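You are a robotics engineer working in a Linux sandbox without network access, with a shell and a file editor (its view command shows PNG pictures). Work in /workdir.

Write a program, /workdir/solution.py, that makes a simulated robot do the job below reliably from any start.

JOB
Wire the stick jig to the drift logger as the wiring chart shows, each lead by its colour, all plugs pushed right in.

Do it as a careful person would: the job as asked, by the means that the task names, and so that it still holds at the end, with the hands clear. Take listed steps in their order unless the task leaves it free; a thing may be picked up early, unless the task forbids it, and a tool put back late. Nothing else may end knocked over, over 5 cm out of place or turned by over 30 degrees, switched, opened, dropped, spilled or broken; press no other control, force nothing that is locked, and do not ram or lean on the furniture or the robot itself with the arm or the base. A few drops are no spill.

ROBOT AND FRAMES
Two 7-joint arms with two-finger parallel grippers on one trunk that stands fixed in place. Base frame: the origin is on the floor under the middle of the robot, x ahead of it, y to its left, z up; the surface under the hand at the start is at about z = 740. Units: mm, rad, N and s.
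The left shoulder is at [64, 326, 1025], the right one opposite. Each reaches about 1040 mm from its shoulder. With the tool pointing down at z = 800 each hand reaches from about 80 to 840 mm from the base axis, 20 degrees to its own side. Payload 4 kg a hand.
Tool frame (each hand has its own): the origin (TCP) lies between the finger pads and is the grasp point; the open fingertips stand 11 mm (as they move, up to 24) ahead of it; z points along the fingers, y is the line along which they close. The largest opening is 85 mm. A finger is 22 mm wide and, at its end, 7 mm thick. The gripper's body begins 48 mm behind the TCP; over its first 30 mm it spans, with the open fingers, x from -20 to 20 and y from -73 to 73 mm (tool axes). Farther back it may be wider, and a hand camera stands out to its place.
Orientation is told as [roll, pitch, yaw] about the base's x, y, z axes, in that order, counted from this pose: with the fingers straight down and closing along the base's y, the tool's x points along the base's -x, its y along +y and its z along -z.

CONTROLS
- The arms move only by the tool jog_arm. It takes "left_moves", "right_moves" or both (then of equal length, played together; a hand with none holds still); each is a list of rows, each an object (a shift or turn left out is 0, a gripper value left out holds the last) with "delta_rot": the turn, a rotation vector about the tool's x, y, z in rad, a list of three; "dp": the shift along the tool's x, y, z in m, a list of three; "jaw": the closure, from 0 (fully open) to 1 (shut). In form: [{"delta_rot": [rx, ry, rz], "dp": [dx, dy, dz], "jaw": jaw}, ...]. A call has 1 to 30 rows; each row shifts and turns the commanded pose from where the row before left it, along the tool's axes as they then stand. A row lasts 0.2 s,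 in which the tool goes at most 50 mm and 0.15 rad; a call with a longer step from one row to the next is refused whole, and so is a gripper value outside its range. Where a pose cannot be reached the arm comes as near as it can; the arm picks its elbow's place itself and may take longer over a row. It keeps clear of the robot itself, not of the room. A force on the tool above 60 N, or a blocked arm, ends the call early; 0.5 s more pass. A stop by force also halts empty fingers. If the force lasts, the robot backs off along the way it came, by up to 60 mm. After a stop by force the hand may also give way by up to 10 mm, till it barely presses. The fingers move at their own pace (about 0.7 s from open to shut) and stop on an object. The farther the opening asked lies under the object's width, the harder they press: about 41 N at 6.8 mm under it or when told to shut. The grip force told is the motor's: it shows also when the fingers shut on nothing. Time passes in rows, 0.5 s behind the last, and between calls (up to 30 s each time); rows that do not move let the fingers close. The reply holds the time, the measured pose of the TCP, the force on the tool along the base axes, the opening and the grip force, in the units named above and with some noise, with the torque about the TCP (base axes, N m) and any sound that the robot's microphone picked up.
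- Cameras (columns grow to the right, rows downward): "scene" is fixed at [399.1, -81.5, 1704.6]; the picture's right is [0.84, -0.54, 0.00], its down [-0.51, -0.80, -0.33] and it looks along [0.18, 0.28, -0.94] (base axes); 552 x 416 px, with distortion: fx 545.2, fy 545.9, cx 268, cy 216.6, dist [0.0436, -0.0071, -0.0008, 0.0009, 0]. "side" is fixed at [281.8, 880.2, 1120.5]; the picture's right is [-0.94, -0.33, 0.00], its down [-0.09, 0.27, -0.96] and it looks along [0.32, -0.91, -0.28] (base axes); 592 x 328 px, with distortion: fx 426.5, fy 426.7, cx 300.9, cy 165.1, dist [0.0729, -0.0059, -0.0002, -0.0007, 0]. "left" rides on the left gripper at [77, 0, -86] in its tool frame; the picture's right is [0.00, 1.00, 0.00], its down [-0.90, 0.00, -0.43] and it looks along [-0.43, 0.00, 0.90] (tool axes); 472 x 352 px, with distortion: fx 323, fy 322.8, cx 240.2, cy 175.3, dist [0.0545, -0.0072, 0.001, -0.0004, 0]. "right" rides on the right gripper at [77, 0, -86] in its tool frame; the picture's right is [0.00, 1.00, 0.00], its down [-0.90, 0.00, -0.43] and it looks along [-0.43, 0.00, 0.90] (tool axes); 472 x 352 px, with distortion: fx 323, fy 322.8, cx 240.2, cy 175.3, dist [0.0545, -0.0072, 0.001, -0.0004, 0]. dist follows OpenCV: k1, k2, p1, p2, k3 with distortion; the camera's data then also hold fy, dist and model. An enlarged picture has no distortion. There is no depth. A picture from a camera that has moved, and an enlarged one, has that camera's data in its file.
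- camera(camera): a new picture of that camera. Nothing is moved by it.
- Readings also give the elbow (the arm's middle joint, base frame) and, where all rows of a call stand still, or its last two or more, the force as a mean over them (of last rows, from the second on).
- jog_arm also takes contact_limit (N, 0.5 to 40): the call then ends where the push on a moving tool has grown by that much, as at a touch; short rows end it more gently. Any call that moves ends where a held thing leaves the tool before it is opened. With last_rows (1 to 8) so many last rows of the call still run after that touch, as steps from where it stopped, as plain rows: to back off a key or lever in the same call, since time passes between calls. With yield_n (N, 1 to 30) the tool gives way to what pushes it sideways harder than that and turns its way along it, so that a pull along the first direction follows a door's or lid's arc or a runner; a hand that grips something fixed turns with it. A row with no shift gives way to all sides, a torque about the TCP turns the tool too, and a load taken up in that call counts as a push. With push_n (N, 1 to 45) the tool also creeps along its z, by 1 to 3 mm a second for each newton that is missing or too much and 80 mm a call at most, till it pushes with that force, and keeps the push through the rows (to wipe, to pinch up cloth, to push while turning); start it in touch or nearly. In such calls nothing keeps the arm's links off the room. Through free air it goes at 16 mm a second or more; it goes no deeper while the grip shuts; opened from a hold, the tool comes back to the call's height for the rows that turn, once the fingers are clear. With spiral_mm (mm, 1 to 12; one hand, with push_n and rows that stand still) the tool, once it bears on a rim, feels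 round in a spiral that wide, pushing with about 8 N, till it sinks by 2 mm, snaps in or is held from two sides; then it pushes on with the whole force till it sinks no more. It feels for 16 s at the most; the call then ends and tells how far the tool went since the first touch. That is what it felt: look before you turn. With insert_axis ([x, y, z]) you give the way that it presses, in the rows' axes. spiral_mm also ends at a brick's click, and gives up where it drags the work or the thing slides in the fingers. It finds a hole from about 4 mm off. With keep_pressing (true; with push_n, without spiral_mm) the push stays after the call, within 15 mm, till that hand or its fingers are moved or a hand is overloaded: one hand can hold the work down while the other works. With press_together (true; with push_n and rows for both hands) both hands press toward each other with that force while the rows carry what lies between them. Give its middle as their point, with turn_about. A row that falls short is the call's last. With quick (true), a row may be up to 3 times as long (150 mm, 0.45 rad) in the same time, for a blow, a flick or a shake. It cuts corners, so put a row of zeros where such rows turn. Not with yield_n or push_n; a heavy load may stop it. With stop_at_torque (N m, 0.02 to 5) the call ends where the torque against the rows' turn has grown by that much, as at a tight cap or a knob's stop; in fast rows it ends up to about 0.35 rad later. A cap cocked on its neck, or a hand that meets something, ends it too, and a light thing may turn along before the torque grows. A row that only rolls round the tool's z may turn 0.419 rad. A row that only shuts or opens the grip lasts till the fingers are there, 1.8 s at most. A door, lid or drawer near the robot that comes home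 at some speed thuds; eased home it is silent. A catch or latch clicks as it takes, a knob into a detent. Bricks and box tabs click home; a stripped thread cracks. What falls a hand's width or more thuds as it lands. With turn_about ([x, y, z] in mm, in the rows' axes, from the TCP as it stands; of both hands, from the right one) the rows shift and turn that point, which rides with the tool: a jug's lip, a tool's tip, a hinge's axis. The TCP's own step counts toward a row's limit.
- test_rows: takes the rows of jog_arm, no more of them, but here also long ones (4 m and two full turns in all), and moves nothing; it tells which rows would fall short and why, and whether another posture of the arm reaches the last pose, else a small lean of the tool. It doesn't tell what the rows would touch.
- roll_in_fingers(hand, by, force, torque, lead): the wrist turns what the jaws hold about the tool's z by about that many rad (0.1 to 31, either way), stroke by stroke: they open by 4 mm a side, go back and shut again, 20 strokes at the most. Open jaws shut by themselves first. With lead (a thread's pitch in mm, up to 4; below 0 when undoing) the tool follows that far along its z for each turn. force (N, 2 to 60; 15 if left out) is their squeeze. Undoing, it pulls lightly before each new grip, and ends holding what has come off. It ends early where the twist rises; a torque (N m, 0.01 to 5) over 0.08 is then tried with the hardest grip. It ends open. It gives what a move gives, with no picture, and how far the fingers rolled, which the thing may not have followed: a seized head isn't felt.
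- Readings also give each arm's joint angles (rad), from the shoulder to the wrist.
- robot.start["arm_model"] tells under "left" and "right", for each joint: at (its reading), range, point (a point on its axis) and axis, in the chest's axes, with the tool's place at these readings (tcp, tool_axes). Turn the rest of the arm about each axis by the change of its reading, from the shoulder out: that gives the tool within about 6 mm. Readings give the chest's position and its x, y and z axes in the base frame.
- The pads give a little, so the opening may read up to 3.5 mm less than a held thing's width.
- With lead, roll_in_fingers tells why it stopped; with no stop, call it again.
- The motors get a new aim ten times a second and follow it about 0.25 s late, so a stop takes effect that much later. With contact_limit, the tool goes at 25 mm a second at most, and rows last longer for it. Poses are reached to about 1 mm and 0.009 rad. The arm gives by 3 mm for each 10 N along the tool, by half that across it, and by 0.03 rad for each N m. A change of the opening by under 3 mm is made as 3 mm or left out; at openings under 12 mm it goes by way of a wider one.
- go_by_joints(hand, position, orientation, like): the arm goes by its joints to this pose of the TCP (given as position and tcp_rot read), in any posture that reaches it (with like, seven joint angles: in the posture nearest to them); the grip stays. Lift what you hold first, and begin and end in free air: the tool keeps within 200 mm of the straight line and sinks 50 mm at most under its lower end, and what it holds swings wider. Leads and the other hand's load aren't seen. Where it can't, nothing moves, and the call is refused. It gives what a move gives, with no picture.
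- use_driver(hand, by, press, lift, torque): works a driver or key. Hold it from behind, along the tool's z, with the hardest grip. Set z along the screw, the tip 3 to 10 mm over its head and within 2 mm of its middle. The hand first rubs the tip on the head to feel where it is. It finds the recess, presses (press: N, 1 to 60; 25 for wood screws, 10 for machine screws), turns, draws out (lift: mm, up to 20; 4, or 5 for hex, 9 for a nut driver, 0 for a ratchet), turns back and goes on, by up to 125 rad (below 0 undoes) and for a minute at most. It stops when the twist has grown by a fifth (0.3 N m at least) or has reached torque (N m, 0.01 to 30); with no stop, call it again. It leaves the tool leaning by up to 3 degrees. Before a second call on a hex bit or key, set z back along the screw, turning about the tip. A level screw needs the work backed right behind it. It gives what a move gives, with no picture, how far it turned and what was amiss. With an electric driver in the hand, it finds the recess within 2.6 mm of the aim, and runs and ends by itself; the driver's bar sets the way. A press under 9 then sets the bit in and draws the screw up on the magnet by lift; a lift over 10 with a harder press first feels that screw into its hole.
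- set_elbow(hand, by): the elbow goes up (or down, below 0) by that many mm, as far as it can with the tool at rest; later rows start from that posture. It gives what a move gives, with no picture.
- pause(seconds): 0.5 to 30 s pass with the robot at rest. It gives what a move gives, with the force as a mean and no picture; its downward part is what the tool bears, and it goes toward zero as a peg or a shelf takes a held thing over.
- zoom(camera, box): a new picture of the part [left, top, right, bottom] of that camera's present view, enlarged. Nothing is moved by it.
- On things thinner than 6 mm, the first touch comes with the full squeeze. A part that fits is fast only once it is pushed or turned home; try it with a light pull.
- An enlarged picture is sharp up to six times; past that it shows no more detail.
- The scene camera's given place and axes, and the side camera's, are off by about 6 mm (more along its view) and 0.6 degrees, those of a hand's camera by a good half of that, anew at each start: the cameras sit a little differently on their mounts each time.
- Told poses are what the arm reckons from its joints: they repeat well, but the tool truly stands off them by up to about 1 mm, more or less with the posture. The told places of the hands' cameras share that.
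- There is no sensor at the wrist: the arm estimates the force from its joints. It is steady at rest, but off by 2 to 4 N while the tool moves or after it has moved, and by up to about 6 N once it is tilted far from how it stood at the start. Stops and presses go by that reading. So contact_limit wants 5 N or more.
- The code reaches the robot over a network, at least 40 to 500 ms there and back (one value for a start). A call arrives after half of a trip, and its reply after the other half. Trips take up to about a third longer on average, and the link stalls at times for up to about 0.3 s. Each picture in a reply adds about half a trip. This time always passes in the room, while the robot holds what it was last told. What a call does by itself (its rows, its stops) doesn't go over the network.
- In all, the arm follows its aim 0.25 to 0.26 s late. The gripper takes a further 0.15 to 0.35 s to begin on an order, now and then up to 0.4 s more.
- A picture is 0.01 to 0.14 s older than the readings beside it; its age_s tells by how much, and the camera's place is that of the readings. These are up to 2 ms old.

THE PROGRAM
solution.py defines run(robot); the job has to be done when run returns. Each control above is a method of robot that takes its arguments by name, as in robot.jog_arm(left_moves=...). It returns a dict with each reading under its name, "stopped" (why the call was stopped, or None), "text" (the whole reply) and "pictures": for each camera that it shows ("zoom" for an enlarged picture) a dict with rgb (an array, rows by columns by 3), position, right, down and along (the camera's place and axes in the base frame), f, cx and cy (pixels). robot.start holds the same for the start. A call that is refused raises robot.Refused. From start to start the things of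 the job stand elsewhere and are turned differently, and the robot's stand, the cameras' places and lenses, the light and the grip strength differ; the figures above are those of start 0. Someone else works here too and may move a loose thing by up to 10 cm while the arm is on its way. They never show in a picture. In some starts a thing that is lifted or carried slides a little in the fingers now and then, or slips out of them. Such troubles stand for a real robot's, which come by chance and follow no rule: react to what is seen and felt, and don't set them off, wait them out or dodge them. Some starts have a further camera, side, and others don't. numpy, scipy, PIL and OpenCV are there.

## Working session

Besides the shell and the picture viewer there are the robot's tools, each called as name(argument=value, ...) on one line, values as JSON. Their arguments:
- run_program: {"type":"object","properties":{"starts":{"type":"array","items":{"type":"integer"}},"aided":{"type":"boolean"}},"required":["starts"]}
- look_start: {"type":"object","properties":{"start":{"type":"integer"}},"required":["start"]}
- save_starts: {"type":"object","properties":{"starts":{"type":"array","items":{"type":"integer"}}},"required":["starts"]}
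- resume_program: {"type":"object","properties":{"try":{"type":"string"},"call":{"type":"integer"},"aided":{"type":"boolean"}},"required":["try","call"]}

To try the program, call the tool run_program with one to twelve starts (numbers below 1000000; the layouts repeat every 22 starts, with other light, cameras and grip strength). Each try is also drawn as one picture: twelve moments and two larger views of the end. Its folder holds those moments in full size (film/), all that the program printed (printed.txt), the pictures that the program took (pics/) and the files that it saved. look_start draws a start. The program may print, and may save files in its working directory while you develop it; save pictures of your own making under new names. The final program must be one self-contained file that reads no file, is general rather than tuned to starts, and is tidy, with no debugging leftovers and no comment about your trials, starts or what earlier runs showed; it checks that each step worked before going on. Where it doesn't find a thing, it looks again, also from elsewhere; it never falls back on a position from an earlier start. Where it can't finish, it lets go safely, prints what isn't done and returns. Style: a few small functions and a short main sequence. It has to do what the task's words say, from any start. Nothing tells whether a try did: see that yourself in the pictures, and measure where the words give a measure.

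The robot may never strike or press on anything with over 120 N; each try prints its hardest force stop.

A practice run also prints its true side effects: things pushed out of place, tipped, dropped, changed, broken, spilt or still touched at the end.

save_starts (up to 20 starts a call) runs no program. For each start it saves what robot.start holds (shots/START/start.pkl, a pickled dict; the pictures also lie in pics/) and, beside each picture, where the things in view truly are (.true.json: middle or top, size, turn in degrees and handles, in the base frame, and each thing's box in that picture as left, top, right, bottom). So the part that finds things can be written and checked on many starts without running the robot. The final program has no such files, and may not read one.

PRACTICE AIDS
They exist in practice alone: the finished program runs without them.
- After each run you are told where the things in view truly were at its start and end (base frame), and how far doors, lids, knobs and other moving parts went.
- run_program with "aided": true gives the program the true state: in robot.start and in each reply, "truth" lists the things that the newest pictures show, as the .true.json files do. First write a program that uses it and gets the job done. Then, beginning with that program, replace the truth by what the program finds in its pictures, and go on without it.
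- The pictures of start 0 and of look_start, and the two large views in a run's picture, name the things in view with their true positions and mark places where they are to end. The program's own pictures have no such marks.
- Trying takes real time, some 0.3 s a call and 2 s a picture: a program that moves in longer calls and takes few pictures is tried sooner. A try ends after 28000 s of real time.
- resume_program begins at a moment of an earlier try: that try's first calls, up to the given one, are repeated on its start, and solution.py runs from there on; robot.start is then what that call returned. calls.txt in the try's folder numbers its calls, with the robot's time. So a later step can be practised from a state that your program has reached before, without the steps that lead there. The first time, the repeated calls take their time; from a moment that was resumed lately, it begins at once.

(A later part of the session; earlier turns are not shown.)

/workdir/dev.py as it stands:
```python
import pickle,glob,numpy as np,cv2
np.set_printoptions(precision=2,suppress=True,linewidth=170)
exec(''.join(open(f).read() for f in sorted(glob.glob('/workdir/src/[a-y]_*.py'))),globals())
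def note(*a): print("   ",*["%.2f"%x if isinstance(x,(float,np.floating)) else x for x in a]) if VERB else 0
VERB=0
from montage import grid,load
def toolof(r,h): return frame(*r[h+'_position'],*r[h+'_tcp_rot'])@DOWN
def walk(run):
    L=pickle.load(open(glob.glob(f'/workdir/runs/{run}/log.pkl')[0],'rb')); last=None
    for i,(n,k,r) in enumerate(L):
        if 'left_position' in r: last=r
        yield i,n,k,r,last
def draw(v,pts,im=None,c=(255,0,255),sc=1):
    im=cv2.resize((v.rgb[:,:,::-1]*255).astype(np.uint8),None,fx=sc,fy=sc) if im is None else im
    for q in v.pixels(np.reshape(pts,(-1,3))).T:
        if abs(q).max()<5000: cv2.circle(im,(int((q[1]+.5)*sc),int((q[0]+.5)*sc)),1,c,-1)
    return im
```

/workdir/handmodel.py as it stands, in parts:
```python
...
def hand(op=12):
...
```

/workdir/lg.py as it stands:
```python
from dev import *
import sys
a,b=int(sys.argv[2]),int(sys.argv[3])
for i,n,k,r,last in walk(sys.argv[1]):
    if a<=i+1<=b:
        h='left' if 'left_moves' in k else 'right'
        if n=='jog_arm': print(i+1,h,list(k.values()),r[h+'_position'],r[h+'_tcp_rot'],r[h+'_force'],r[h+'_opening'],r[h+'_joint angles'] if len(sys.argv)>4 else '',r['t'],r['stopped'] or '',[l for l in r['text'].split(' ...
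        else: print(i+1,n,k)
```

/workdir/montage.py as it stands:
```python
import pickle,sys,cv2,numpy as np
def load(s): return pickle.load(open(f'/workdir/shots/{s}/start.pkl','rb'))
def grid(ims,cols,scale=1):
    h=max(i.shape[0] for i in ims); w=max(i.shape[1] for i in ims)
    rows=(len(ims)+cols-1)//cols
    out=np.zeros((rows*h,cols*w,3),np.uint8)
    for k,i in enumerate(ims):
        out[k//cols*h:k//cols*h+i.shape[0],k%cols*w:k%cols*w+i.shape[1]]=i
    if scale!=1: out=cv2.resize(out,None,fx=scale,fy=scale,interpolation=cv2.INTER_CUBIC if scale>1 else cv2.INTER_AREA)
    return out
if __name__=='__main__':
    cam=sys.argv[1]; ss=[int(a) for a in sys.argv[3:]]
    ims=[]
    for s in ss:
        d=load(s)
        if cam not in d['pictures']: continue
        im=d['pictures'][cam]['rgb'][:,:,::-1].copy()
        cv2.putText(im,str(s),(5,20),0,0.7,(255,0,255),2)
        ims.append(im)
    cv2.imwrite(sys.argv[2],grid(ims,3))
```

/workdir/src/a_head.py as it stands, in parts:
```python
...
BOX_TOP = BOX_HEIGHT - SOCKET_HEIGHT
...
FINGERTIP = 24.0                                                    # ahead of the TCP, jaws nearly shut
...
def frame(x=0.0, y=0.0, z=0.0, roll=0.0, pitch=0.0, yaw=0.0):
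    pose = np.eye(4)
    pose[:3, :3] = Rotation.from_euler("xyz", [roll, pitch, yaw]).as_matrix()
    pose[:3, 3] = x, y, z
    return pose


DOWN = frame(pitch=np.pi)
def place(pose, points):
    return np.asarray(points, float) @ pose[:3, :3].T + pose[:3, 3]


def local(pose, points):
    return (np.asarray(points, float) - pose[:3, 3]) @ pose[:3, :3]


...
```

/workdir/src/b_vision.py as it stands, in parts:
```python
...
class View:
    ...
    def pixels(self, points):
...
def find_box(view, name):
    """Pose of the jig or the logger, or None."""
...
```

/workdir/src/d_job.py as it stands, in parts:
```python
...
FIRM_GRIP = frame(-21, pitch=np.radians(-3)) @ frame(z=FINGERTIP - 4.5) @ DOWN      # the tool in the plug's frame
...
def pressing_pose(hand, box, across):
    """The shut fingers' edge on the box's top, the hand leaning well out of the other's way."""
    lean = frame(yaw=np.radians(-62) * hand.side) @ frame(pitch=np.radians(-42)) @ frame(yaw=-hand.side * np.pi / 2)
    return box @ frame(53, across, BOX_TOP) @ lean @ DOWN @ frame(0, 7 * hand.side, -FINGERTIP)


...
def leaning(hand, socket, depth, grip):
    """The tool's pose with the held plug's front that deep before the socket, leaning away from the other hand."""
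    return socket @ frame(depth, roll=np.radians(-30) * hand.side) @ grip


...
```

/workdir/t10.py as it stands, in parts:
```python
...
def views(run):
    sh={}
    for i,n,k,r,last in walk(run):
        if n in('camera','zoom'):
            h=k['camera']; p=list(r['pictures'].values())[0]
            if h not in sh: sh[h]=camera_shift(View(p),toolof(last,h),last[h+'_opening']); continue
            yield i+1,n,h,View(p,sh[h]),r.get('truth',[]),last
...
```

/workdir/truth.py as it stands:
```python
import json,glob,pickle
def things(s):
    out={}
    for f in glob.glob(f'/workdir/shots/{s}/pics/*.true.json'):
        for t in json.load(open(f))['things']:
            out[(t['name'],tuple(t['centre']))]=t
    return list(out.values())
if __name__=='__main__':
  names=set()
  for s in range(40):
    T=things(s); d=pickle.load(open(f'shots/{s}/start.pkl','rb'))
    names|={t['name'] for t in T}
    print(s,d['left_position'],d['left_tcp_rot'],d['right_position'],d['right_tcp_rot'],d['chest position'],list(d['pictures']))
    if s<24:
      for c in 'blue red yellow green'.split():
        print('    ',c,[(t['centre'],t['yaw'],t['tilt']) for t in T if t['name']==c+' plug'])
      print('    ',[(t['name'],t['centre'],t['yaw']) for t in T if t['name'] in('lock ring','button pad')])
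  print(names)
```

View /workdir/tmp/a.png

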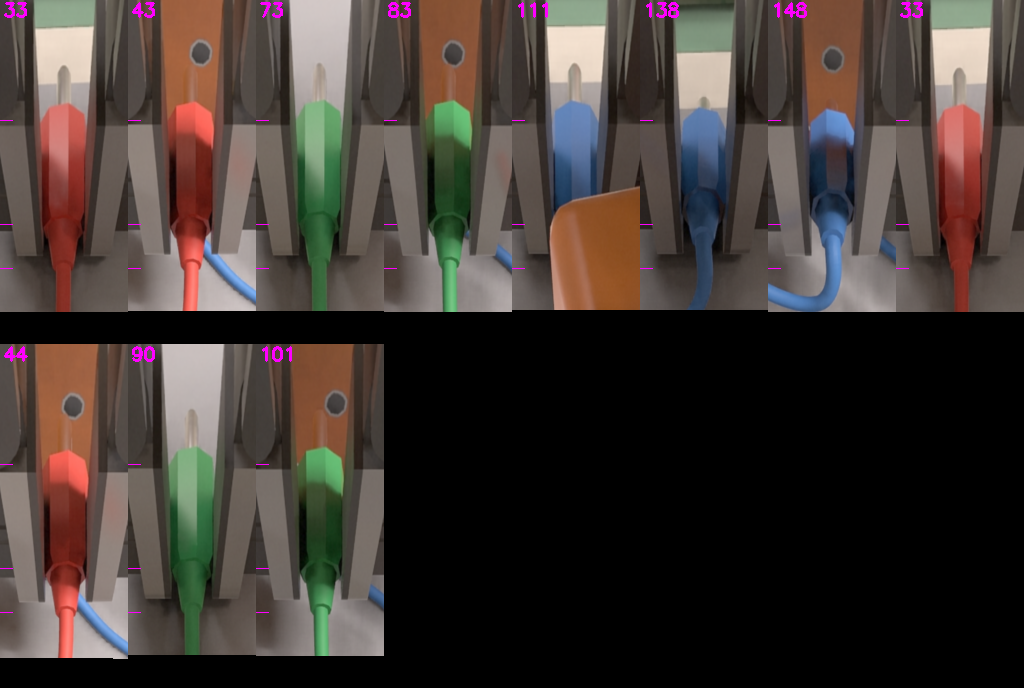

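```bash
cd /workdir && python3 lg.py 014_start0 36 64 j | cut -c1-330; python3 lg.py 014_start0 114 118 j | cut -c1-600; python3 -c "
import pickle
d=pickle.load(open('shots/0/start.pkl','rb'))
for j in d['arm_model']['right']['joints'] if 'joints' in d['arm_model']['right'] else d['arm_model']['right']: print(j)
"
```

```text
36 right [5] [726.0, 155.3, 929.4] [-0.735, 0.004, 2.845] [1.3, 0.4, 0.9] 0.0 [0.401, 1.052, -0.12, 0.764, -0.553, 0.876, -0.468] 62.3  ["right joints allow a turn about the tool's z of: [2.793, -4.014]"]
37 camera {'camera': 'right'}
38 right [2] [737.0, 168.7, 888.8] [-0.728, 0.0, 2.831] [1.2, 0.5, 0.3] 0.0 [0.422, 1.14, -0.112, 0.7, -0.552, 0.85, -0.482] 63.6  ["right joints allow a turn about the tool's z of: [2.618, -4.014]"]
39 right [4] [738.3, 169.5, 833.0] [-0.735, 0.002, 2.822] [0.5, 0.1, 1.0] 0.0 [0.41, 1.203, -0.148, 0.752, -0.574, 0.742, -0.405] 65.1  ["right joints allow a turn about the tool's z of: [2.793, -4.014]"]
40 right [6, 27.0, True, [-0.18269234853442953, 0.8246416125333743, 0.5353407481831836]] [735.2, 168.3, 825.8] [-0.768, 0.014, 2.82] [0.3, 3.3, 20.1] 0.0 [0.386, 1.196, -0.199, 0.827, -0.6, 0.66, -0.33] 66.9  ["right joints allow a turn about the tool's z of: [2.967, -4.014]"]
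41 left [3] [629.7, 169.2, 801.2] [-0.524, -0.046, 0.201] [0.1, 1.1, -1.3] 11.6 [-0.494, 1.127, -1.007, 1.531, 0.623, 0.665, 2.457] 68.2  ["left joints allow a turn about the tool's z of: [0.873, -6.283]"]
42 left [2] [644.8, 172.9, 792.3] [-0.519, -0.042, 0.202] [-0.3, 0.5, -0.9] 11.6 [-0.48, 1.162, -1.002, 1.468, 0.625, 0.696, 2.482] 69.2  ["left joints allow a turn about the tool's z of: [0.873, -6.283]"]
43 zoom {'camera': 'left', 'box': [133, 180, 347, 340]}
44 left [1] [648.1, 170.6, 791.1] [-0.524, -0.049, 0.202] [0.4, 0.8, -1.5] 11.6 [-0.475, 1.168, -1.002, 1.463, 0.628, 0.688, 2.484] 70.2  ["left joints allow a turn about the tool's z of: [0.873, -6.283]"]
45 left [9, 8] [657.6, 171.7, 790.9] [-0.522, -0.042, 0.197] [-4.2, 1.0, -1.2] 11.6 [-0.466, 1.187, -1.011, 1.41, 0.621, 0.73, 2.506] 72.7  ["left joints allow a turn about the tool's z of: [0.873, -6.283]"]
46 left [2] [662.2, 172.6, 791.0] [-0.522, -0.037, 0.194] [-11.1, 0.7, 0.9] 11.6 [-0.461, 1.197, -1.016, 1.382, 0.618, 0.752, 2.52] 73.7  ["left joints allow a turn about the tool's z of: [0.873, -6.283]"]
47 left [2] [667.2, 173.5, 791.1] [-0.522, -0.037, 0.192] [-10.4, 0.2, 0.3] 11.6 [-0.457, 1.204, -1.019, 1.36, 0.614, 0.768, 2.531] 74.7  ["left joints allow a turn about the tool's z of: [0.698, -6.283]", 'heard: snap']
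48 left [2] [667.4, 173.6, 791.4] [-0.522, -0.028, 0.187] [-17.9, 0.2, 1.2] 11.6 [-0.454, 1.21, -1.023, 1.347, 0.611, 0.785, 2.538] 75.8  ["left joints allow a turn about the tool's z of: [0.698, -6.283]"]
49 left [1] [667.6, 173.7, 791.5] [-0.52, -0.023, 0.185] [-20.2, -0.8, 0.8] 11.6 [-0.452, 1.213, -1.025, 1.337, 0.607, 0.798, 2.543] 76.6  ["left joints allow a turn about the tool's z of: [0.698, -6.283]"]
50 left [1] [667.7, 173.7, 791.6] [-0.522, -0.023, 0.183] [-21.0, -1.6, 0.8] 11.6 [-0.452, 1.215, -1.026, 1.335, 0.606, 0.801, 2.546] 77.4  ["left joints allow a turn about the tool's z of: [0.698, -6.283]"]
51 left [1] [667.9, 173.7, 791.9] [-0.522, -0.017, 0.18] [-23.5, -2.4, -0.4] 11.6 [-0.45, 1.216, -1.028, 1.326, 0.604, 0.812, 2.552] 78.3  ["left joints allow a turn about the tool's z of: [0.698, -6.283]"]
52 left [3] [667.6, 173.5, 791.4] [-0.524, -0.028, 0.187] [-8.0, -3.8, -6.2] 11.6 [-0.456, 1.21, -1.023, 1.347, 0.609, 0.784, 2.539] 79.5  ["left joints allow a turn about the tool's z of: [0.698, -6.283]"]
53 left [1] [667.3, 173.7, 791.0] [-0.524, -0.037, 0.19] [-4.2, -2.4, -5.2] 11.6 [-0.457, 1.206, -1.019, 1.36, 0.614, 0.768, 2.532] 80.3  ["left joints allow a turn about the tool's z of: [0.873, -6.283]"]
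54 left [1] [667.3, 173.6, 790.9] [-0.524, -0.038, 0.192] [-4.5, -1.2, -3.2] 11.6 [-0.459, 1.204, -1.018, 1.365, 0.616, 0.761, 2.529] 81.2  ["left joints allow a turn about the tool's z of: [0.873, -6.283]"]
55 left [1] [667.2, 173.5, 790.8] [-0.524, -0.042, 0.196] [-1.4, -1.4, -4.2] 11.6 [-0.459, 1.201, -1.016, 1.37, 0.618, 0.754, 2.525] 82.0  ["left joints allow a turn about the tool's z of: [0.873, -6.283]"]
56 left [1] [667.1, 173.5, 790.7] [-0.525, -0.046, 0.197] [0.7, -1.7, -3.7] 11.6 [-0.461, 1.199, -1.014, 1.375, 0.62, 0.747, 2.524] 82.8  ["left joints allow a turn about the tool's z of: [0.873, -6.283]"]
57 left [1] [667.1, 173.5, 790.6] [-0.525, -0.046, 0.197] [-1.4, -1.1, -0.8] 11.6 [-0.459, 1.199, -1.014, 1.377, 0.62, 0.745, 2.522] 83.7  ["left joints allow a turn about the tool's z of: [0.873, -6.283]"]
58 left [1] [667.1, 173.8, 789.7] [-0.525, -0.047, 0.197] [-0.2, 0.4, -1.4] 22.4 [-0.461, 1.201, -1.012, 1.379, 0.621, 0.744, 2.524] 85.1  ["left joints allow a turn about the tool's z of: [0.873, -6.283]"]
59 left [5] [657.5, 208.2, 850.3] [-0.525, -0.047, 0.197] [1.3, 0.8, -2.0] 22.4 [-0.552, 1.114, -1.086, 1.386, 0.569, 0.857, 2.56] 87.5  ["left joints allow a turn about the tool's z of: [0.873, -6.283]"]
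60 right [8] [744.0, 174.1, 850.2] [-0.731, 0.002, 2.822] [0.6, 2.0, 0.2] 0.0 [0.424, 1.206, -0.127, 0.682, -0.557, 0.799, -0.456] 89.7  ["right joints allow a turn about the tool's z of: [2.793, -3.84]"]
61 right [2] [744.6, 173.9, 896.7] [-0.733, 0.004, 2.822] [-0.8, 0.4, 0.5] 0.0 [0.431, 1.157, -0.105, 0.639, -0.539, 0.878, -0.515] 90.9  ["right joints allow a turn about the tool's z of: [2.618, -3.84]"]
62 right [6] [619.6, 24.9, 958.5] [-0.74, -0.002, 2.828] [1.9, 1.3, -0.2] 0.0 [0.11, 0.684, -0.325, 1.487, -0.663, 0.634, -0.162] 92.9  ["right joints allow a turn about the tool's z of: [3.142, -4.538]"]
63 left [13] [673.0, 197.9, 904.2] [0.004, 0.0, 1.748] [1.3, 1.1, -1.8] 85.3 [0.042, 0.92, -0.429, 0.935, 0.344, 1.349, 1.0] 96.9  ["left joints allow a turn about the tool's z of: [2.269, -4.538]"]
64 camera {'camera': 'left'}
114 right [5] [725.3, 155.0, 928.0] [-0.731, -0.002, 2.843] [0.4, 1.0, 0.5] 0.0 [0.391, 1.056, -0.155, 0.766, -0.515, 0.871, -0.487] 166.2  ["right joints allow a turn about the tool's z of: [2.793, -4.014]"]
115 camera {'camera': 'right'}
116 right [3] [699.1, 220.8, 895.0] [-0.733, 0.004, -3.126] [1.2, -0.1, 0.0] 0.0 [0.487, 1.421, -0.138, 0.037, -0.518, 1.346, -0.436] 168.2  ['right hand out of reach, approached as far as the arm can: row 3 (row 3: joint 4 at its end (1 is at the shoulder); short by 14.0 mm and 0.052 rad)', "right joints allow a turn about the tool's z of: [2.618, -3.491]"]
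117 right [1] [696.7, 222.8, 893.0] [-0.737, 0.005, -3.114] [0.4, -0.2, 0.0] 0.0 [0.49, 1.433, -0.14, 0.019, -0.52, 1.356, -0.429] 169.2  ['right hand out of reach, approached as far as the arm can: row 1 (row 1: joint 4 at its end (1 is at the shoulder); short by 12.0 mm and 0.052 rad)', "right joints allow a turn about the tool's z of: [2.618, -3.316]"]
118 right [1] [695.9, 223.3, 892.4] [-0.737, 0.007, -3.107] [0.7, 0.5, 0.1] 0.0 [0.49, 1.433, -0.141, 0.019, -0.522, 1.356, -0.422] 170.0  ['right hand out of reach, approached as far as the arm can: row 1 (row 1: joint 4 at its end (1 is at the shoulder); short by 11.0 mm and 0.052 rad)', "right joints allow a turn about the tool's z of: [2.618, -3.316]"]
at
range
point
axis
slides
tcp
tool_axes
```

```bash
cd /workdir && cat handmodel.py && python3 - <<'E'
from dev import *
for run in ['007*','009*','010*','011*','012*','013*','014*']:
  try:
    for i,n,k,r,last in walk(run):
        for l in r.get('text','').split('\n'):
            if 'heard' in l: print(run,i+1,l)
  except Exception as e: print(run,'err',str(e)[:50])
from truth import things
class H: pass
for s in range(22):
    T=things(s); out=[]
    for name,tn,side in(('jig','stick jig',-1),('logger','drift logger',1)):
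        t=[t for t in T if t['name']==tn][0]; yaw=np.radians(t['yaw']+90); yaw=(yaw+np.pi/2)%np.pi-np.pi/2
        B=frame(t['centre'][0],t['centre'][1],774.5,yaw=yaw)@frame(-38)
        h=H(); h.side=side
        d=[np.linalg.norm(place(frame(z=dz)@pressing_pose(h,B,-46.5*side),(0,0,-310))-(64,326*side,1025)) for dz in (0,60)]
        out.append((B[:2,3].round().tolist(),round(np.degrees(yaw)),np.round(d).tolist()))
    print(s,out)
E
```

```text
import numpy as np
from scipy.spatial import cKDTree
from base import *
def box(x0,x1,y0,y1,z0,z1,st=5):
    g=np.stack(np.meshgrid(*[np.linspace(a,b,int(abs(b-a)/st)+2) for a,b in((x0,x1),(y0,y1),(z0,z1))],indexing='ij'),-1)
    m=np.ones(g.shape[:3],bool); m[1:-1,1:-1,1:-1]=False
    return g[m]
def hand(op=12):
    e=(op-12)/2; P=[]
    for sg in(-1,1):
        P+=[box(-11,11,sg*(6+e),sg*(13+e),-13,24),box(-8,8,sg*(13+e),sg*(20+e),-13,17)]
    for z in np.arange(-18,-101,-4.):
        w=np.interp(-z,[18,60,68,82,100],[38+e,63+e/2,63+e/2,43,38]); t=np.interp(-z,[18,35,60,83,100],[14,18,20,20,15])
        P.append(box(-t,t,-w,w,z,z))
    for z in np.arange(-100,-330,-6.):
        r=np.interp(-z,[100,190,250,290],[38,38,38,58]); a=np.linspace(0,6.28,40); P.append(np.c_[r*np.cos(a),r*np.sin(a),np.full(40,z)])
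    P+=[box(-54,-30,-16,16,-118,-80),box(65,99,-14,14,-114,-82),box(35,70,-5,5,-124,-104),box(35,79,-46,46,-160,-140)]
    return np.vstack(P)
if __name__=='__main__':
    H=hand(24); up=np.array([0,0,1.])
    # frame: x=depth, y=-s, z=height above socket
    for roll in (30,):
      Ri=rot(-np.radians(roll),0,0); I=(H-[0,0,19])@Ri.T+[-15,0,0]; T=cKDTree(I)
      res=[]
      for op in (0,):
       G=hand(op)
       for tilt in (30,35,40,45,50):
        for az in (45,50,55,60,65,70,75):
         for spin in (0,30,60,90,120,150,180,-30,-60,-90,-120,-150):
          t=np.radians(tilt); dr=np.array([np.cos(np.radians(az)),np.sin(np.radians(az)),0])
          z=np.sin(t)*dr-np.cos(t)*up; x=np.cos(t)*dr+np.sin(t)*up; R=np.c_[x,np.cross(z,x),z]@Rot.from_rotvec([0,0,np.radians(spin)]).as_matrix()
          Q=G@R.T; k=np.argmin(Q[:,2]); Q=Q-Q[k]
          if G[k,2]<20: continue
          Q=Q+[52,0,31]
          d=T.query(Q)[0].min(); low=Q[G[:,2]<-15,2].min()-31
          w=np.array([725,265,806])-334*z; reach=np.linalg.norm(w-[64,-334,1025])
          chart=((798+0.52*(Q[:,2]+35))-(Q[:,0]+715)).min()*0.89
          if reach<722: res.append((round(d),tilt,az,spin,round(low),round(reach),round(chart)))
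      res.sort(reverse=True)
      for r in res[:25]: print(roll,r)
      print([r for r in res if r[3]==0][:6]);print([r for r in res if r[3]==90][:6]);print([r for r in res if r[3]==-90][:6])
012* err list index out of range
013* 56 heard: snap
013* 113 heard: snap
014* 47 heard: snap
014* 88 heard: snapTraceback (most recent call last):
  File "<stdin>", line 13, in <module>
IndexError: list index out of range
```

```bash
cd /workdir && python3 - <<'E'
from dev import *
for i,n,k,r,last in walk('014*'):
    if i+1==47: print({k:(v if k not in('truth','pictures','text') else '..') for k,v in r.items()}); print(r['text'])
from truth import things
class H: pass
for s in range(44):
    if s>=40: break
    T=things(s); out=[]
    for name,tn,side in(('jig','stick jig',-1),('logger','drift logger',1)):
        t=[t for t in T if t['name']==tn]
        if not t: continue
        t=t[0]; yaw=np.radians(t['yaw']+90); yaw=(yaw+np.pi/2)%np.pi-np.pi/2
        B=frame(t['centre'][0],t['centre'][1],774.5,yaw=yaw)@frame(-38)
        h=H(); h.side=side
        d=[np.linalg.norm(place(frame(z=dz)@pressing_pose(h,B,-46.5*side),(0,0,-310))-(64,326*side,1025)) for dz in (0,60)]
        out.append((B[:2,3].round().tolist(),round(np.degrees(yaw)),np.round(d).tolist()))
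    print(s,out, pickle.load(open(f'shots/{s}/start.pkl','rb'))['chest position'])
E
```

```text
{'stopped': None, 'text': '..', 't': 74.7, 'left_position': [667.2, 173.5, 791.1], 'left_tcp_rot': [-0.522, -0.037, 0.192], 'left_force': [-10.4, 0.2, 0.3], 'left_moment': [-0.31, 0.19, -0.13], 'left_opening': 11.6, 'left_finger_force': 40.4, 'left_joint angles': [-0.457, 1.204, -1.019, 1.36, 0.614, 0.768, 2.531], 'left_elbow': [406.8, 510.0, 1179.9], 'right_position': [735.0, 168.1, 825.7], 'right_tcp_rot': [-0.776, 0.018, 2.819], 'right_force': [0.9, 4.8, 26.1], 'right_still pressing with': 27, 'right_moment': [0.21, -0.09, 0.11], 'right_opening': 0.0, 'right_finger_force': 25.6, 'right_joint angles': [0.379, 1.194, -0.211, 0.843, -0.606, 0.641, -0.312], 'right_elbow': [425.2, -191.0, 1181.1], "left joints allow a turn about the tool's z of": [0.698, -6.283], 'chest position': [-0.9, -0.0, 1024.6], 'chest axes': [[1.0, 0.0, 0.0009], [0.0, 1.0, 0.0001], [-0.0009, -0.0001, 1.0]], 'heard': 'snap', 'truth': '..', 'pictures': '..'}
t: 74.7
left_position: [667.2, 173.5, 791.1]
left_tcp_rot: [-0.522, -0.037, 0.192]
left_force: [-10.4, 0.2, 0.3]
left_moment: [-0.31, 0.19, -0.13]
left_opening: 11.6
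left_finger_force: 40.4
left_joint angles: [-0.457, 1.204, -1.019, 1.36, 0.614, 0.768, 2.531]
left_elbow: [406.8, 510.0, 1179.9]
right_position: [735.0, 168.1, 825.7]
right_tcp_rot: [-0.776, 0.018, 2.819]
right_force: [0.9, 4.8, 26.1]
right_still pressing with: 27
right_moment: [0.21, -0.09, 0.11]
right_opening: 0.0
right_finger_force: 25.6
right_joint angles: [0.379, 1.194, -0.211, 0.843, -0.606, 0.641, -0.312]
right_elbow: [425.2, -191.0, 1181.1]
left joints allow a turn about the tool's z of: [0.698, -6.283]
chest position: [-0.9, -0.0, 1024.6]
chest axes: [[1.0, 0.0, 0.0009], [0.0, 1.0, 0.0001], [-0.0009, -0.0001, 1.0]]
heard: snap
0 [] [0.2, 0.0, 1024.8]
1 [] [-0.0, -0.1, 1024.6]
2 [] [-0.1, 0.1, 1024.7]
3 [] [-0.1, 0.1, 1024.8]
4 [] [0.0, -0.1, 1024.9]
5 [] [-0.1, -0.1, 1024.8]
6 [] [-0.0, -0.1, 1024.8]
7 [] [0.1, -0.1, 1024.8]
8 [] [-0.2, -0.1, 1024.8]
9 [] [-0.1, -0.1, 1024.7]
10 [] [0.3, 0.0, 1024.8]
11 [] [0.1, -0.1, 1024.9]
12 [] [0.1, 0.0, 1024.8]
13 [] [0.1, 0.1, 1024.8]
14 [] [-0.1, -0.2, 1025.0]
15 [] [-0.2, -0.1, 1024.7]
16 [] [-0.0, -0.0, 1024.7]
17 [] [0.0, -0.2, 1024.7]
18 [] [0.0, 0.2, 1024.8]
19 [] [0.1, 0.2, 1024.8]
20 [] [0.0, -0.0, 1024.7]
21 [] [0.0, -0.2, 1024.7]
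22 [] [0.2, 0.1, 1024.8]
23 [] [-0.2, 0.0, 1024.8]
24 [] [0.0, 0.1, 1024.8]
25 [] [-0.0, -0.1, 1024.9]
26 [] [-0.2, 0.0, 1024.8]
27 [] [-0.1, 0.0, 1024.9]
28 [] [-0.1, 0.1, 1024.6]
29 [] [0.1, -0.0, 1024.7]
30 [] [-0.0, 0.2, 1024.7]
31 [] [0.1, 0.0, 1024.7]
32 [] [0.0, -0.0, 1025.0]
33 [] [-0.0, -0.0, 1024.8]
34 [] [0.2, 0.1, 1024.7]
35 [] [0.1, 0.1, 1024.7]
36 [] [-0.2, 0.0, 1024.8]
37 [] [0.2, 0.2, 1024.9]
38 [] [-0.0, -0.1, 1024.7]
39 [] [-0.0, 0.0, 1024.7]
```

```bash
cd /workdir && cat > t15.py <<'E'
from dev import *
from handmodel import hand
from scipy.spatial import cKDTree
class H: pass
L,R=H(),H(); L.side=1; R.side=-1
def pp(hand,box,across,az,ln,deep=53):
    lean = frame(yaw=np.radians(-az) * hand.side) @ frame(pitch=np.radians(-ln)) @ frame(yaw=-hand.side * np.pi / 2)
    return box @ frame(deep, across, BOX_TOP) @ lean @ DOWN @ frame(0, 7 * hand.side, -FINGERTIP)
for yaw in (11,25):
  B=frame(680,215,774.5,yaw=np.radians(yaw))
  S=B@frame(y=46.5)
  W=place(leaning(L,S,0,FIRM_GRIP),hand(22)); T=cKDTree(W)
  for ln in (38,42,46,50,54):
    o=[]
    for az in (40,48,55,62,70):
        P=pp(R,B,46.5,az,ln); Q=place(P,hand(0))
        l=local(B,Q); G=hand(0)
        low=l[G[:,2]<-15][:,2].min()-BOX_TOP
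        stick=np.linalg.norm(np.maximum(abs(l-(50,0,BOX_TOP+12))-(9,9,12),0),axis=1).min()
        o.append('az%d d%2d r%d/%d low%d st%d'%(az,T.query(Q)[0].min(),np.linalg.norm(place(P,(0,0,-310))-(64,-326,1025)),np.linalg.norm(place(frame(z=60)@P,(0,0,-310))-(64,-326,1025)),low,stick))
    print(yaw,ln,' | '.join(o))
E
python3 t15.py
```

```text
11 38 az40 d 1 r693/700 low17 st7 | az48 d 3 r701/708 low17 st2 | az55 d10 r712/718 low17 st0 | az62 d16 r726/732 low17 st0 | az70 d22 r745/751 low17 st0
11 42 az40 d 0 r675/680 low14 st7 | az48 d 3 r684/689 low14 st2 | az55 d10 r695/701 low14 st0 | az62 d17 r711/716 low14 st0 | az70 d24 r732/738 low14 st0
11 46 az40 d 0 r657/662 low11 st7 | az48 d 3 r667/671 low11 st2 | az55 d10 r680/685 low11 st0 | az62 d18 r697/701 low11 st0 | az70 d26 r721/725 low11 st0
11 50 az40 d 1 r641/644 low7 st7 | az48 d 3 r652/655 low7 st2 | az55 d12 r667/669 low7 st0 | az62 d20 r685/688 low7 st0 | az70 d29 r711/713 low7 st0
11 54 az40 d 1 r627/629 low4 st7 | az48 d 4 r639/640 low4 st2 | az55 d13 r654/656 low4 st0 | az62 d22 r674/676 low4 st0 | az70 d30 r702/703 low4 st0
25 38 az40 d 1 r704/710 low17 st7 | az48 d 3 r719/725 low17 st2 | az55 d10 r735/741 low17 st0 | az62 d16 r754/760 low17 st0 | az70 d22 r778/784 low17 st0
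25 42 az40 d 0 r687/692 low14 st7 | az48 d 3 r704/709 low14 st2 | az55 d10 r722/727 low14 st0 | az62 d17 r742/748 low14 st0 | az70 d24 r769/774 low14 st0
25 46 az40 d 0 r671/675 low11 st7 | az48 d 3 r690/694 low11 st2 | az55 d10 r710/714 low11 st0 | az62 d18 r732/736 low11 st0 | az70 d26 r761/765 low11 st0
25 50 az40 d 1 r657/660 low7 st7 | az48 d 3 r677/680 low7 st2 | az55 d12 r699/701 low7 st0 | az62 d20 r723/726 low7 st0 | az70 d29 r755/757 low7 st0
25 54 az40 d 1 r644/646 low4 st7 | az48 d 4 r666/667 low4 st2 | az55 d13 r689/691 low4 st0 | az62 d22 r716/717 low4 st0 | az70 d30 r749/750 low4 st0
```

```bash
cd /workdir && cat > t16.py <<'E'
from t10 import *
ims=[]
for i,n,h,v,T,last in views('014_start0'):
    if i in (20,37,64,102,77,142):
        B=find_box(v,'jig'); c=v.pixels(place(B,(50,0,BOX_TOP+8)))[::-1].astype(int)
        im=draw(v,place(B,[(50+dx,dy,BOX_TOP+dz) for dx,dy,dz in[(0,0,0),(0,0,10),(0,0,23),(10,0,0),(-10,0,0),(0,10,0),(0,-10,0)]]),sc=4)
        ims.append(cv2.getRectSubPix(im,(400,400),(float(c[0]*4),float(c[1]*4)))); print(i,local(B,v.eye))
        if i==20: print([(t['name'],t['centre'],t.get('size')) for t in T])
cv2.imwrite('tmp/a.png',grid(ims,3))
E
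python3 t16.py; tail -20 runs/014_start0/printed.txt
```

```text
20 [-262.27  -94.88  302.59]
[('yellow lead', [541.0, 155.0, 742.0], None), ('yellow plug', [541.0, 345.0, 746.0], [12.0, 12.0, 49.0]), ('yellow plug', [542.0, -34.0, 746.0], [12.0, 12.0, 49.0]), ('blue lead', [670.0, 154.0, 742.0], None), ('blue plug', [673.0, 343.0, 746.0], [12.0, 12.0, 49.0]), ('blue plug', [666.0, -36.0, 746.0], [12.0, 12.0, 49.0]), ('green lead', [495.0, 105.0, 742.0], None), ('green plug', [484.0, 294.0, 746.0], [12.0, 12.0, 49.0]), ('green plug', [508.0, -84.0, 746.0], [12.0, 12.0, 49.0]), ('red lead', [593.0, 153.0, 742.0], None), ('red plug', [603.0, 343.0, 746.0], [12.0, 12.0, 49.0]), ('red plug', [584.0, -36.0, 746.0], [12.0, 12.0, 49.0]), ('lock ring', [542.0, -221.0, 773.0], [44.0, 44.0, 11.0]), ('handheld', [530.0, -305.0, 760.0], [230.0, 94.0, 24.0]), ('lock ring', [542.0, -389.0, 773.0], [44.0, 44.0, 11.0]), ('drift logger', [738.0, 52.0, 773.0], [144.0, 76.0, 66.0])]
37 [  76.2  -153.68  216.95]
64 [-11.95 -90.25 213.68]
77 [  74.23 -154.27  214.95]
102 [-11.72 -60.88 213.48]
142 [  78.92 -148.41  215.14]
Not done: the blue plug is not right in the jig.
211 calls; 127 SETBACK the right hand cannot reach [695. 234. 889.]; 184 SETBACK the blue plug is no longer where it was seen; 203 SETBACK the blue plug is no longer where it was seen
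```

View /workdir/tmp/a.png

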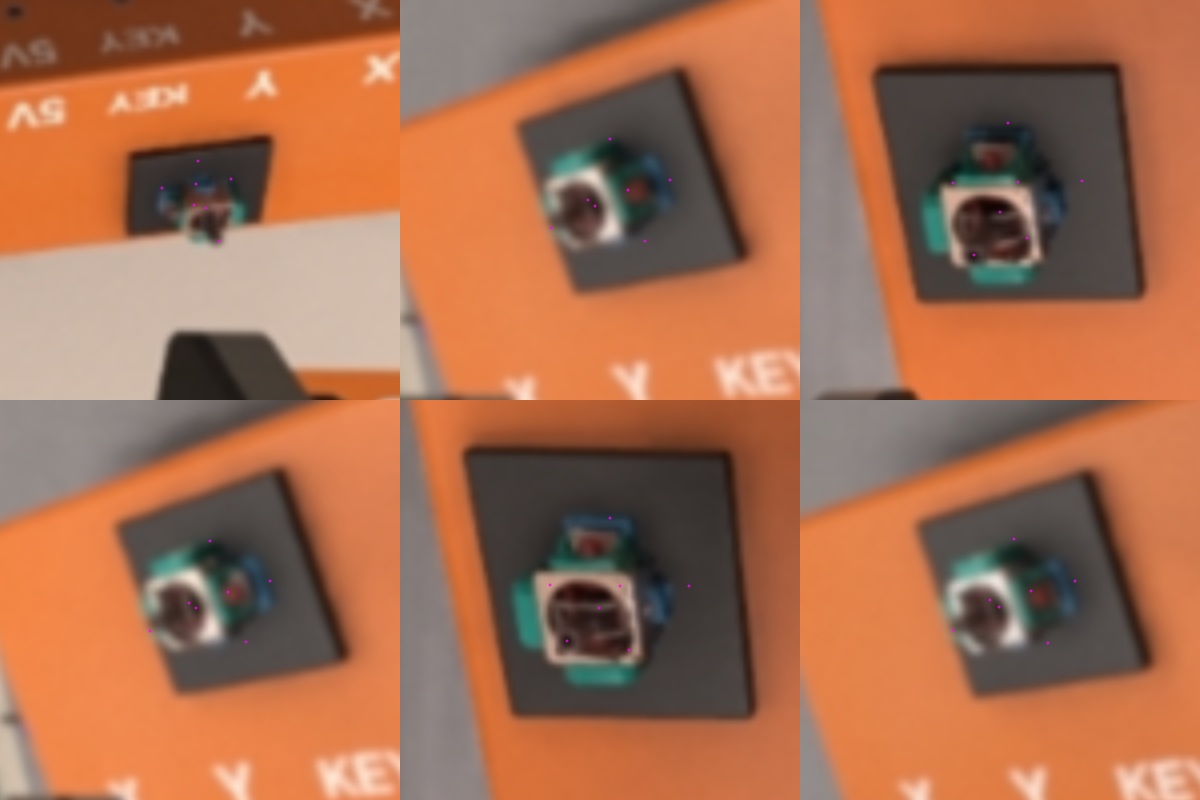

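```bash
cd /workdir && cat > t15.py <<'E'
from dev import *
from handmodel import hand
from scipy.spatial import cKDTree
class H: pass
L,R=H(),H(); L.side=1; R.side=-1
G=hand(0); tipm=G[:,2]>20
def pp(side,across,az,ln,spin,deep):
    lean = frame(yaw=np.radians(-az) * side) @ frame(pitch=np.radians(-ln)) @ frame(yaw=-side * np.radians(spin))@DOWN
    Q=place(lean,G[tipm]); low=Q[Q[:,2]<Q[:,2].min()+.3].mean(0)
    return frame(*(np.array([deep,across,BOX_TOP])-low))@lean
B=frame(690,215,774.5,yaw=np.radians(20))
for sock in (46.5,15.5):
  S=frame(y=sock)
  T=cKDTree(np.vstack([place(leaning(L,S,d,FIRM_GRIP),hand(22)) for d in (0,-10)]))
  res=[]
  for ln in (38,42,46,50):
   for az in (50,55,62,70):
    for spin in (45,60,75,90,105,120,135):
     for deep in (38,45,53,60):
      for across in (sock-20,sock-10,sock,sock+10,sock+18):
        P=pp(-1,across,az,ln,spin,deep); Q=place(P,G)
        reach=np.linalg.norm(place(B@P,(0,0,-310))-(64,-326,1025))
        if reach>735: continue
        low=Q[G[:,2]<-15][:,2].min()-BOX_TOP
        st=min(np.linalg.norm(np.maximum(abs(Q-(49,0,BOX_TOP+8))-(10,10,8),0),axis=1).min(),np.linalg.norm(np.maximum(abs(Q-(49,0,BOX_TOP+12))-(2,2,12),0),axis=1).min())
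        if st<4 or low<8: continue
        d=T.query(Q[G[:,2]>-200],distance_upper_bound=40)[0].min()
        res.append((round(min(d,2*st,1.5*low)),round(min(d,40)),round(st),round(low),round(reach),'ln',ln,'az',az,'spin',spin,'deep',deep,'across',across))
  res.sort(reverse=True)
  print(sock); [print(r) for r in res[:14]]
E
time python3 t15.py
```

```text
46.5
(17, 17, 9, 15, 715, 'ln', 42, 'az', 62, 'spin', 75, 'deep', 38, 'across', 26.5)
(16, 18, 8, 11, 704, 'ln', 46, 'az', 62, 'spin', 75, 'deep', 38, 'across', 26.5)
(15, 19, 7, 15, 732, 'ln', 42, 'az', 62, 'spin', 75, 'deep', 53, 'across', 36.5)
(15, 15, 11, 11, 732, 'ln', 46, 'az', 70, 'spin', 75, 'deep', 38, 'across', 36.5)
(15, 15, 10, 11, 713, 'ln', 46, 'az', 62, 'spin', 75, 'deep', 45, 'across', 36.5)
(15, 15, 9, 18, 728, 'ln', 38, 'az', 62, 'spin', 75, 'deep', 38, 'across', 26.5)
(15, 15, 8, 16, 719, 'ln', 42, 'az', 62, 'spin', 60, 'deep', 38, 'across', 26.5)
(15, 15, 8, 13, 724, 'ln', 46, 'az', 62, 'spin', 60, 'deep', 53, 'across', 36.5)
(14, 17, 7, 13, 707, 'ln', 46, 'az', 62, 'spin', 60, 'deep', 38, 'across', 26.5)
(14, 15, 11, 9, 727, 'ln', 50, 'az', 70, 'spin', 60, 'deep', 38, 'across', 36.5)
(14, 14, 11, 15, 724, 'ln', 42, 'az', 62, 'spin', 75, 'deep', 45, 'across', 36.5)
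(14, 14, 10, 11, 684, 'ln', 46, 'az', 55, 'spin', 75, 'deep', 38, 'across', 26.5)
(14, 14, 9, 11, 700, 'ln', 46, 'az', 55, 'spin', 75, 'deep', 53, 'across', 36.5)
(14, 14, 8, 19, 731, 'ln', 38, 'az', 62, 'spin', 60, 'deep', 38, 'across', 26.5)
15.5
(3, 3, 6, 11, 731, 'ln', 46, 'az', 70, 'spin', 75, 'deep', 38, 'across', 25.5)
(3, 3, 4, 14, 722, 'ln', 42, 'az', 62, 'spin', 90, 'deep', 38, 'across', 33.5)
(2, 2, 5, 13, 734, 'ln', 46, 'az', 70, 'spin', 60, 'deep', 38, 'across', 25.5)
(2, 2, 4, 19, 731, 'ln', 38, 'az', 55, 'spin', 120, 'deep', 45, 'across', 33.5)
(2, 2, 4, 19, 724, 'ln', 38, 'az', 55, 'spin', 120, 'deep', 38, 'across', 33.5)
(2, 2, 4, 9, 734, 'ln', 50, 'az', 70, 'spin', 60, 'deep', 45, 'across', 33.5)
(1, 1, 14, 18, 729, 'ln', 38, 'az', 62, 'spin', 75, 'deep', 38, 'across', 33.5)
(1, 1, 12, 18, 720, 'ln', 38, 'az', 55, 'spin', 75, 'deep', 45, 'across', 33.5)
(1, 1, 12, 15, 694, 'ln', 42, 'az', 50, 'spin', 75, 'deep', 45, 'across', 33.5)
(1, 1, 12, 13, 708, 'ln', 46, 'az', 62, 'spin', 60, 'deep', 38, 'across', 33.5)
(1, 1, 12, 11, 705, 'ln', 46, 'az', 62, 'spin', 75, 'deep', 38, 'across', 33.5)
(1, 1, 12, 9, 676, 'ln', 50, 'az', 55, 'spin', 60, 'deep', 38, 'across', 33.5)
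(1, 1, 11, 18, 717, 'ln', 38, 'az', 50, 'spin', 75, 'deep', 53, 'across', 33.5)
(1, 1, 11, 9, 698, 'ln', 50, 'az', 62, 'spin', 60, 'deep', 38, 'across', 33.5)
real	0m18.521s
user	0m18.642s
sys	0m0.043s
```

```bash
cd /workdir && python3 - <<'E'
s=open('t15.py').read()
s=s[:s.index('B=frame(690')]+'''
B=frame(690,215,774.5,yaw=np.radians(20))
def ev(sock,ln,az,spin,deep,across):
    P=pp(-1,across,az,ln,spin,deep); Q=place(P,G)
    reach=np.linalg.norm(place(B@P,(0,0,-310))-(64,-326,1025))
    low=Q[G[:,2]<-15][:,2].min()-BOX_TOP
    st=min(np.linalg.norm(np.maximum(abs(Q-c)-h,0),axis=1).min() for c,h in(((49,0,BOX_TOP+8),(10,10,8)),((49,0,BOX_TOP+12),(2,2,12)),((50,0,BOX_TOP),(18,19.5,3))))
    d=TT[sock].query(Q[G[:,2]>-200],distance_upper_bound=60)[0].min()
    return round(min(d,60)),round(st),round(low),round(reach)
TT={s:cKDTree(np.vstack([place(leaning(L,frame(y=s),d,FIRM_GRIP),hand(22)) for d in (0,-10)])) for s in(46.5,15.5,-15.5,-46.5)}
for ln,az,spin in((42,62,90),(42,62,75),(44,60,75),(46,62,70)):
  print(ln,az,spin)
  for sock,opts in((46.5,[(53,46.5),(45,36),(50,36),(53,36),(40,34)]),(15.5,[(22,0),(24,-5),(26,-10),(22,-8),(40,-29),(53,-29)]),(-15.5,[(53,-36),(45,-32),(40,-32)]),(-46.5,[(53,-46.5),(45,-55)])):
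    print('  ',sock,[(o,ev(sock,ln,az,spin,*o)) for o in opts])
'''
exec(s)
E
```

```text
42 62 90
   46.5 [((53, 46.5), (17, 0, 14, 740)), ((45, 36), (23, 1, 14, 730)), ((50, 36), (25, 1, 14, 735)), ((53, 36), (25, 0, 14, 738)), ((40, 34), (19, 1, 14, 724))]
   15.5 [((22, 0), (6, 0, 14, 701)), ((24, -5), (10, 0, 14, 702)), ((26, -10), (14, 0, 14, 704)), ((22, -8), (10, 0, 14, 700)), ((40, -29), (37, 2, 14, 715)), ((53, -29), (47, 2, 14, 728))]
   -15.5 [((53, -36), (33, 6, 14, 728)), ((45, -32), (26, 3, 14, 720)), ((40, -32), (21, 3, 14, 715))]
   -46.5 [((53, -46.5), (17, 14, 14, 727)), ((45, -55), (22, 22, 14, 718))]
42 62 75
   46.5 [((53, 46.5), (12, 8, 15, 734)), ((45, 36), (14, 7, 15, 724)), ((50, 36), (18, 7, 15, 729)), ((53, 36), (20, 7, 15, 732)), ((40, 34), (12, 7, 15, 719))]
   15.5 [((22, 0), (3, 6, 15, 695)), ((24, -5), (8, 4, 15, 696)), ((26, -10), (13, 3, 15, 698)), ((22, -8), (9, 6, 15, 694)), ((40, -29), (36, 2, 15, 709)), ((53, -29), (45, 0, 15, 722))]
   -15.5 [((53, -36), (27, 3, 15, 721)), ((45, -32), (19, 2, 15, 714)), ((40, -32), (15, 3, 15, 709))]
   -46.5 [((53, -46.5), (12, 11, 15, 720)), ((45, -55), (13, 18, 15, 712))]
44 60 75
   46.5 [((53, 46.5), (11, 8, 13, 722)), ((45, 36), (13, 7, 13, 712)), ((50, 36), (16, 7, 13, 717)), ((53, 36), (19, 7, 13, 720)), ((40, 34), (12, 7, 13, 707))]
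   15.5 [((22, 0), (3, 6, 13, 684)), ((24, -5), (8, 4, 13, 685)), ((26, -10), (13, 3, 13, 686)), ((22, -8), (9, 6, 13, 682)), ((40, -29), (36, 2, 13, 698)), ((53, -29), (44, 0, 13, 711))]
   -15.5 [((53, -36), (26, 3, 13, 710)), ((45, -32), (18, 1, 13, 702)), ((40, -32), (15, 3, 13, 697))]
   -46.5 [((53, -46.5), (11, 11, 13, 709)), ((45, -55), (12, 18, 13, 700))]
46 62 70
   46.5 [((53, 46.5), (12, 8, 12, 724)), ((45, 36), (15, 7, 12, 714)), ((50, 36), (18, 7, 12, 719)), ((53, 36), (20, 6, 12, 722)), ((40, 34), (13, 6, 12, 708))]
   15.5 [((22, 0), (5, 5, 12, 685)), ((24, -5), (10, 4, 12, 687)), ((26, -10), (14, 2, 12, 688)), ((22, -8), (9, 5, 12, 684)), ((40, -29), (36, 2, 12, 700)), ((53, -29), (46, 0, 12, 713))]
   -15.5 [((53, -36), (28, 3, 12, 712)), ((45, -32), (19, 2, 12, 705)), ((40, -32), (16, 4, 12, 700))]
   -46.5 [((53, -46.5), (12, 12, 12, 712)), ((45, -55), (13, 19, 12, 703))]
```

```bash
cd /workdir && python3 - <<'E'
s=open('t15.py').read()
s=s[:s.index('B=frame(690')]+'''
B=frame(690,215,774.5,yaw=np.radians(20))
def ev(sock,ln,az,spin,deep,across):
    P=pp(-1,across,az,ln,spin,deep); Q=place(P,G)
    reach=np.linalg.norm(place(B@P,(0,0,-310))-(64,-326,1025))
    low=Q[G[:,2]<-15][:,2].min()-BOX_TOP
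    st=min(np.linalg.norm(np.maximum(abs(Q-c)-h,0),axis=1).min() for c,h in(((49,0,BOX_TOP+8),(10,10,8)),((49,0,BOX_TOP+12),(2,2,12))))
    d=TT[sock].query(Q[G[:,2]>-200],distance_upper_bound=60)[0].min()
    return round(min(d,60)),round(st),round(low),round(reach)
for roll in (45,):
 TT={s:cKDTree(np.vstack([place(frame(d,s,roll=-np.radians(roll))@FIRM_GRIP,hand(22)) for d in (0,-10)])) for s in(46.5,15.5,-15.5,-46.5)}
 for ln,az,spin in((42,62,90),(42,55,90),(42,50,90),(40,50,75),(42,55,75)):
  print(roll,ln,az,spin)
  for sock,opts in((46.5,[(53,46.5),(45,46.5),(40,46.5),(35,40),(25,40)]),(15.5,[(22,0),(22,10),(22,15),(30,30),(45,36)]),(-15.5,[(22,-15),(22,-25),(45,-36)]),(-46.5,[(40,-46.5),(25,-46.5)])):
    print('  ',sock,[(o,ev(sock,ln,az,spin,*o)) for o in opts])
'''
exec(s)
E
```

```text
45 42 62 90
   46.5 [((53, 46.5), (36, 0, 14, 740)), ((45, 46.5), (30, 3, 14, 732)), ((40, 46.5), (26, 7, 14, 727)), ((35, 40), (26, 10, 14, 721)), ((25, 40), (18, 16, 14, 711))]
   15.5 [((22, 0), (21, 2, 14, 701)), ((22, 10), (15, 4, 14, 703)), ((22, 15), (12, 6, 14, 703)), ((30, 30), (9, 6, 14, 714)), ((45, 36), (18, 1, 14, 730))]
   -15.5 [((22, -15), (11, 3, 14, 699)), ((22, -25), (17, 11, 14, 698)), ((45, -36), (42, 12, 14, 720))]
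   -46.5 [((40, -46.5), (26, 22, 14, 714)), ((25, -46.5), (14, 28, 14, 699))]
45 42 55 90
   46.5 [((53, 46.5), (31, 1, 14, 720)), ((45, 46.5), (26, 7, 14, 713)), ((40, 46.5), (23, 11, 14, 708)), ((35, 40), (24, 11, 14, 701)), ((25, 40), (17, 18, 14, 692))]
   15.5 [((22, 0), (21, 2, 14, 681)), ((22, 10), (14, 3, 14, 683)), ((22, 15), (10, 6, 14, 683)), ((30, 30), (6, 8, 14, 694)), ((45, 36), (13, 2, 14, 710))]
   -15.5 [((22, -15), (10, 3, 14, 678)), ((22, -25), (16, 12, 14, 677)), ((45, -36), (40, 11, 14, 698))]
   -46.5 [((40, -46.5), (23, 22, 14, 692)), ((25, -46.5), (12, 27, 14, 677))]
45 42 50 90
   46.5 [((53, 46.5), (26, 3, 14, 708)), ((45, 46.5), (23, 10, 14, 701)), ((40, 46.5), (20, 14, 14, 696)), ((35, 40), (21, 12, 14, 689)), ((25, 40), (15, 19, 14, 680))]
   15.5 [((22, 0), (20, 2, 14, 668)), ((22, 10), (12, 2, 14, 670)), ((22, 15), (9, 5, 14, 671)), ((30, 30), (3, 9, 14, 682)), ((45, 36), (9, 4, 14, 698))]
   -15.5 [((22, -15), (8, 5, 14, 665)), ((22, -25), (15, 12, 14, 664)), ((45, -36), (38, 11, 14, 685))]
   -46.5 [((40, -46.5), (20, 21, 14, 679)), ((25, -46.5), (10, 27, 14, 664))]
45 40 50 75
   46.5 [((53, 46.5), (13, 15, 16, 713)), ((45, 46.5), (9, 21, 16, 705)), ((40, 46.5), (7, 25, 16, 700)), ((35, 40), (10, 23, 16, 694)), ((25, 40), (7, 29, 16, 684))]
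   15.5 [((22, 0), (11, 8, 16, 672)), ((22, 10), (5, 9, 16, 674)), ((22, 15), (1, 13, 16, 675)), ((30, 30), (0, 18, 16, 686)), ((45, 36), (1, 14, 16, 702))]
   -15.5 [((22, -15), (1, 8, 16, 669)), ((22, -25), (7, 11, 16, 667)), ((45, -36), (27, 3, 16, 688))]
   -46.5 [((40, -46.5), (7, 14, 16, 681)), ((25, -46.5), (2, 23, 16, 666))]
45 42 55 75
   46.5 [((53, 46.5), (18, 12, 15, 716)), ((45, 46.5), (14, 18, 15, 708)), ((40, 46.5), (11, 22, 15, 703)), ((35, 40), (14, 21, 15, 697)), ((25, 40), (9, 28, 15, 687))]
   15.5 [((22, 0), (12, 8, 15, 676)), ((22, 10), (6, 10, 15, 678)), ((22, 15), (3, 13, 15, 679)), ((30, 30), (1, 18, 15, 690)), ((45, 36), (1, 13, 15, 706))]
   -15.5 [((22, -15), (3, 8, 15, 673)), ((22, -25), (8, 12, 15, 672)), ((45, -36), (31, 4, 15, 693))]
   -46.5 [((40, -46.5), (11, 16, 15, 687)), ((25, -46.5), (4, 25, 15, 672))]
```

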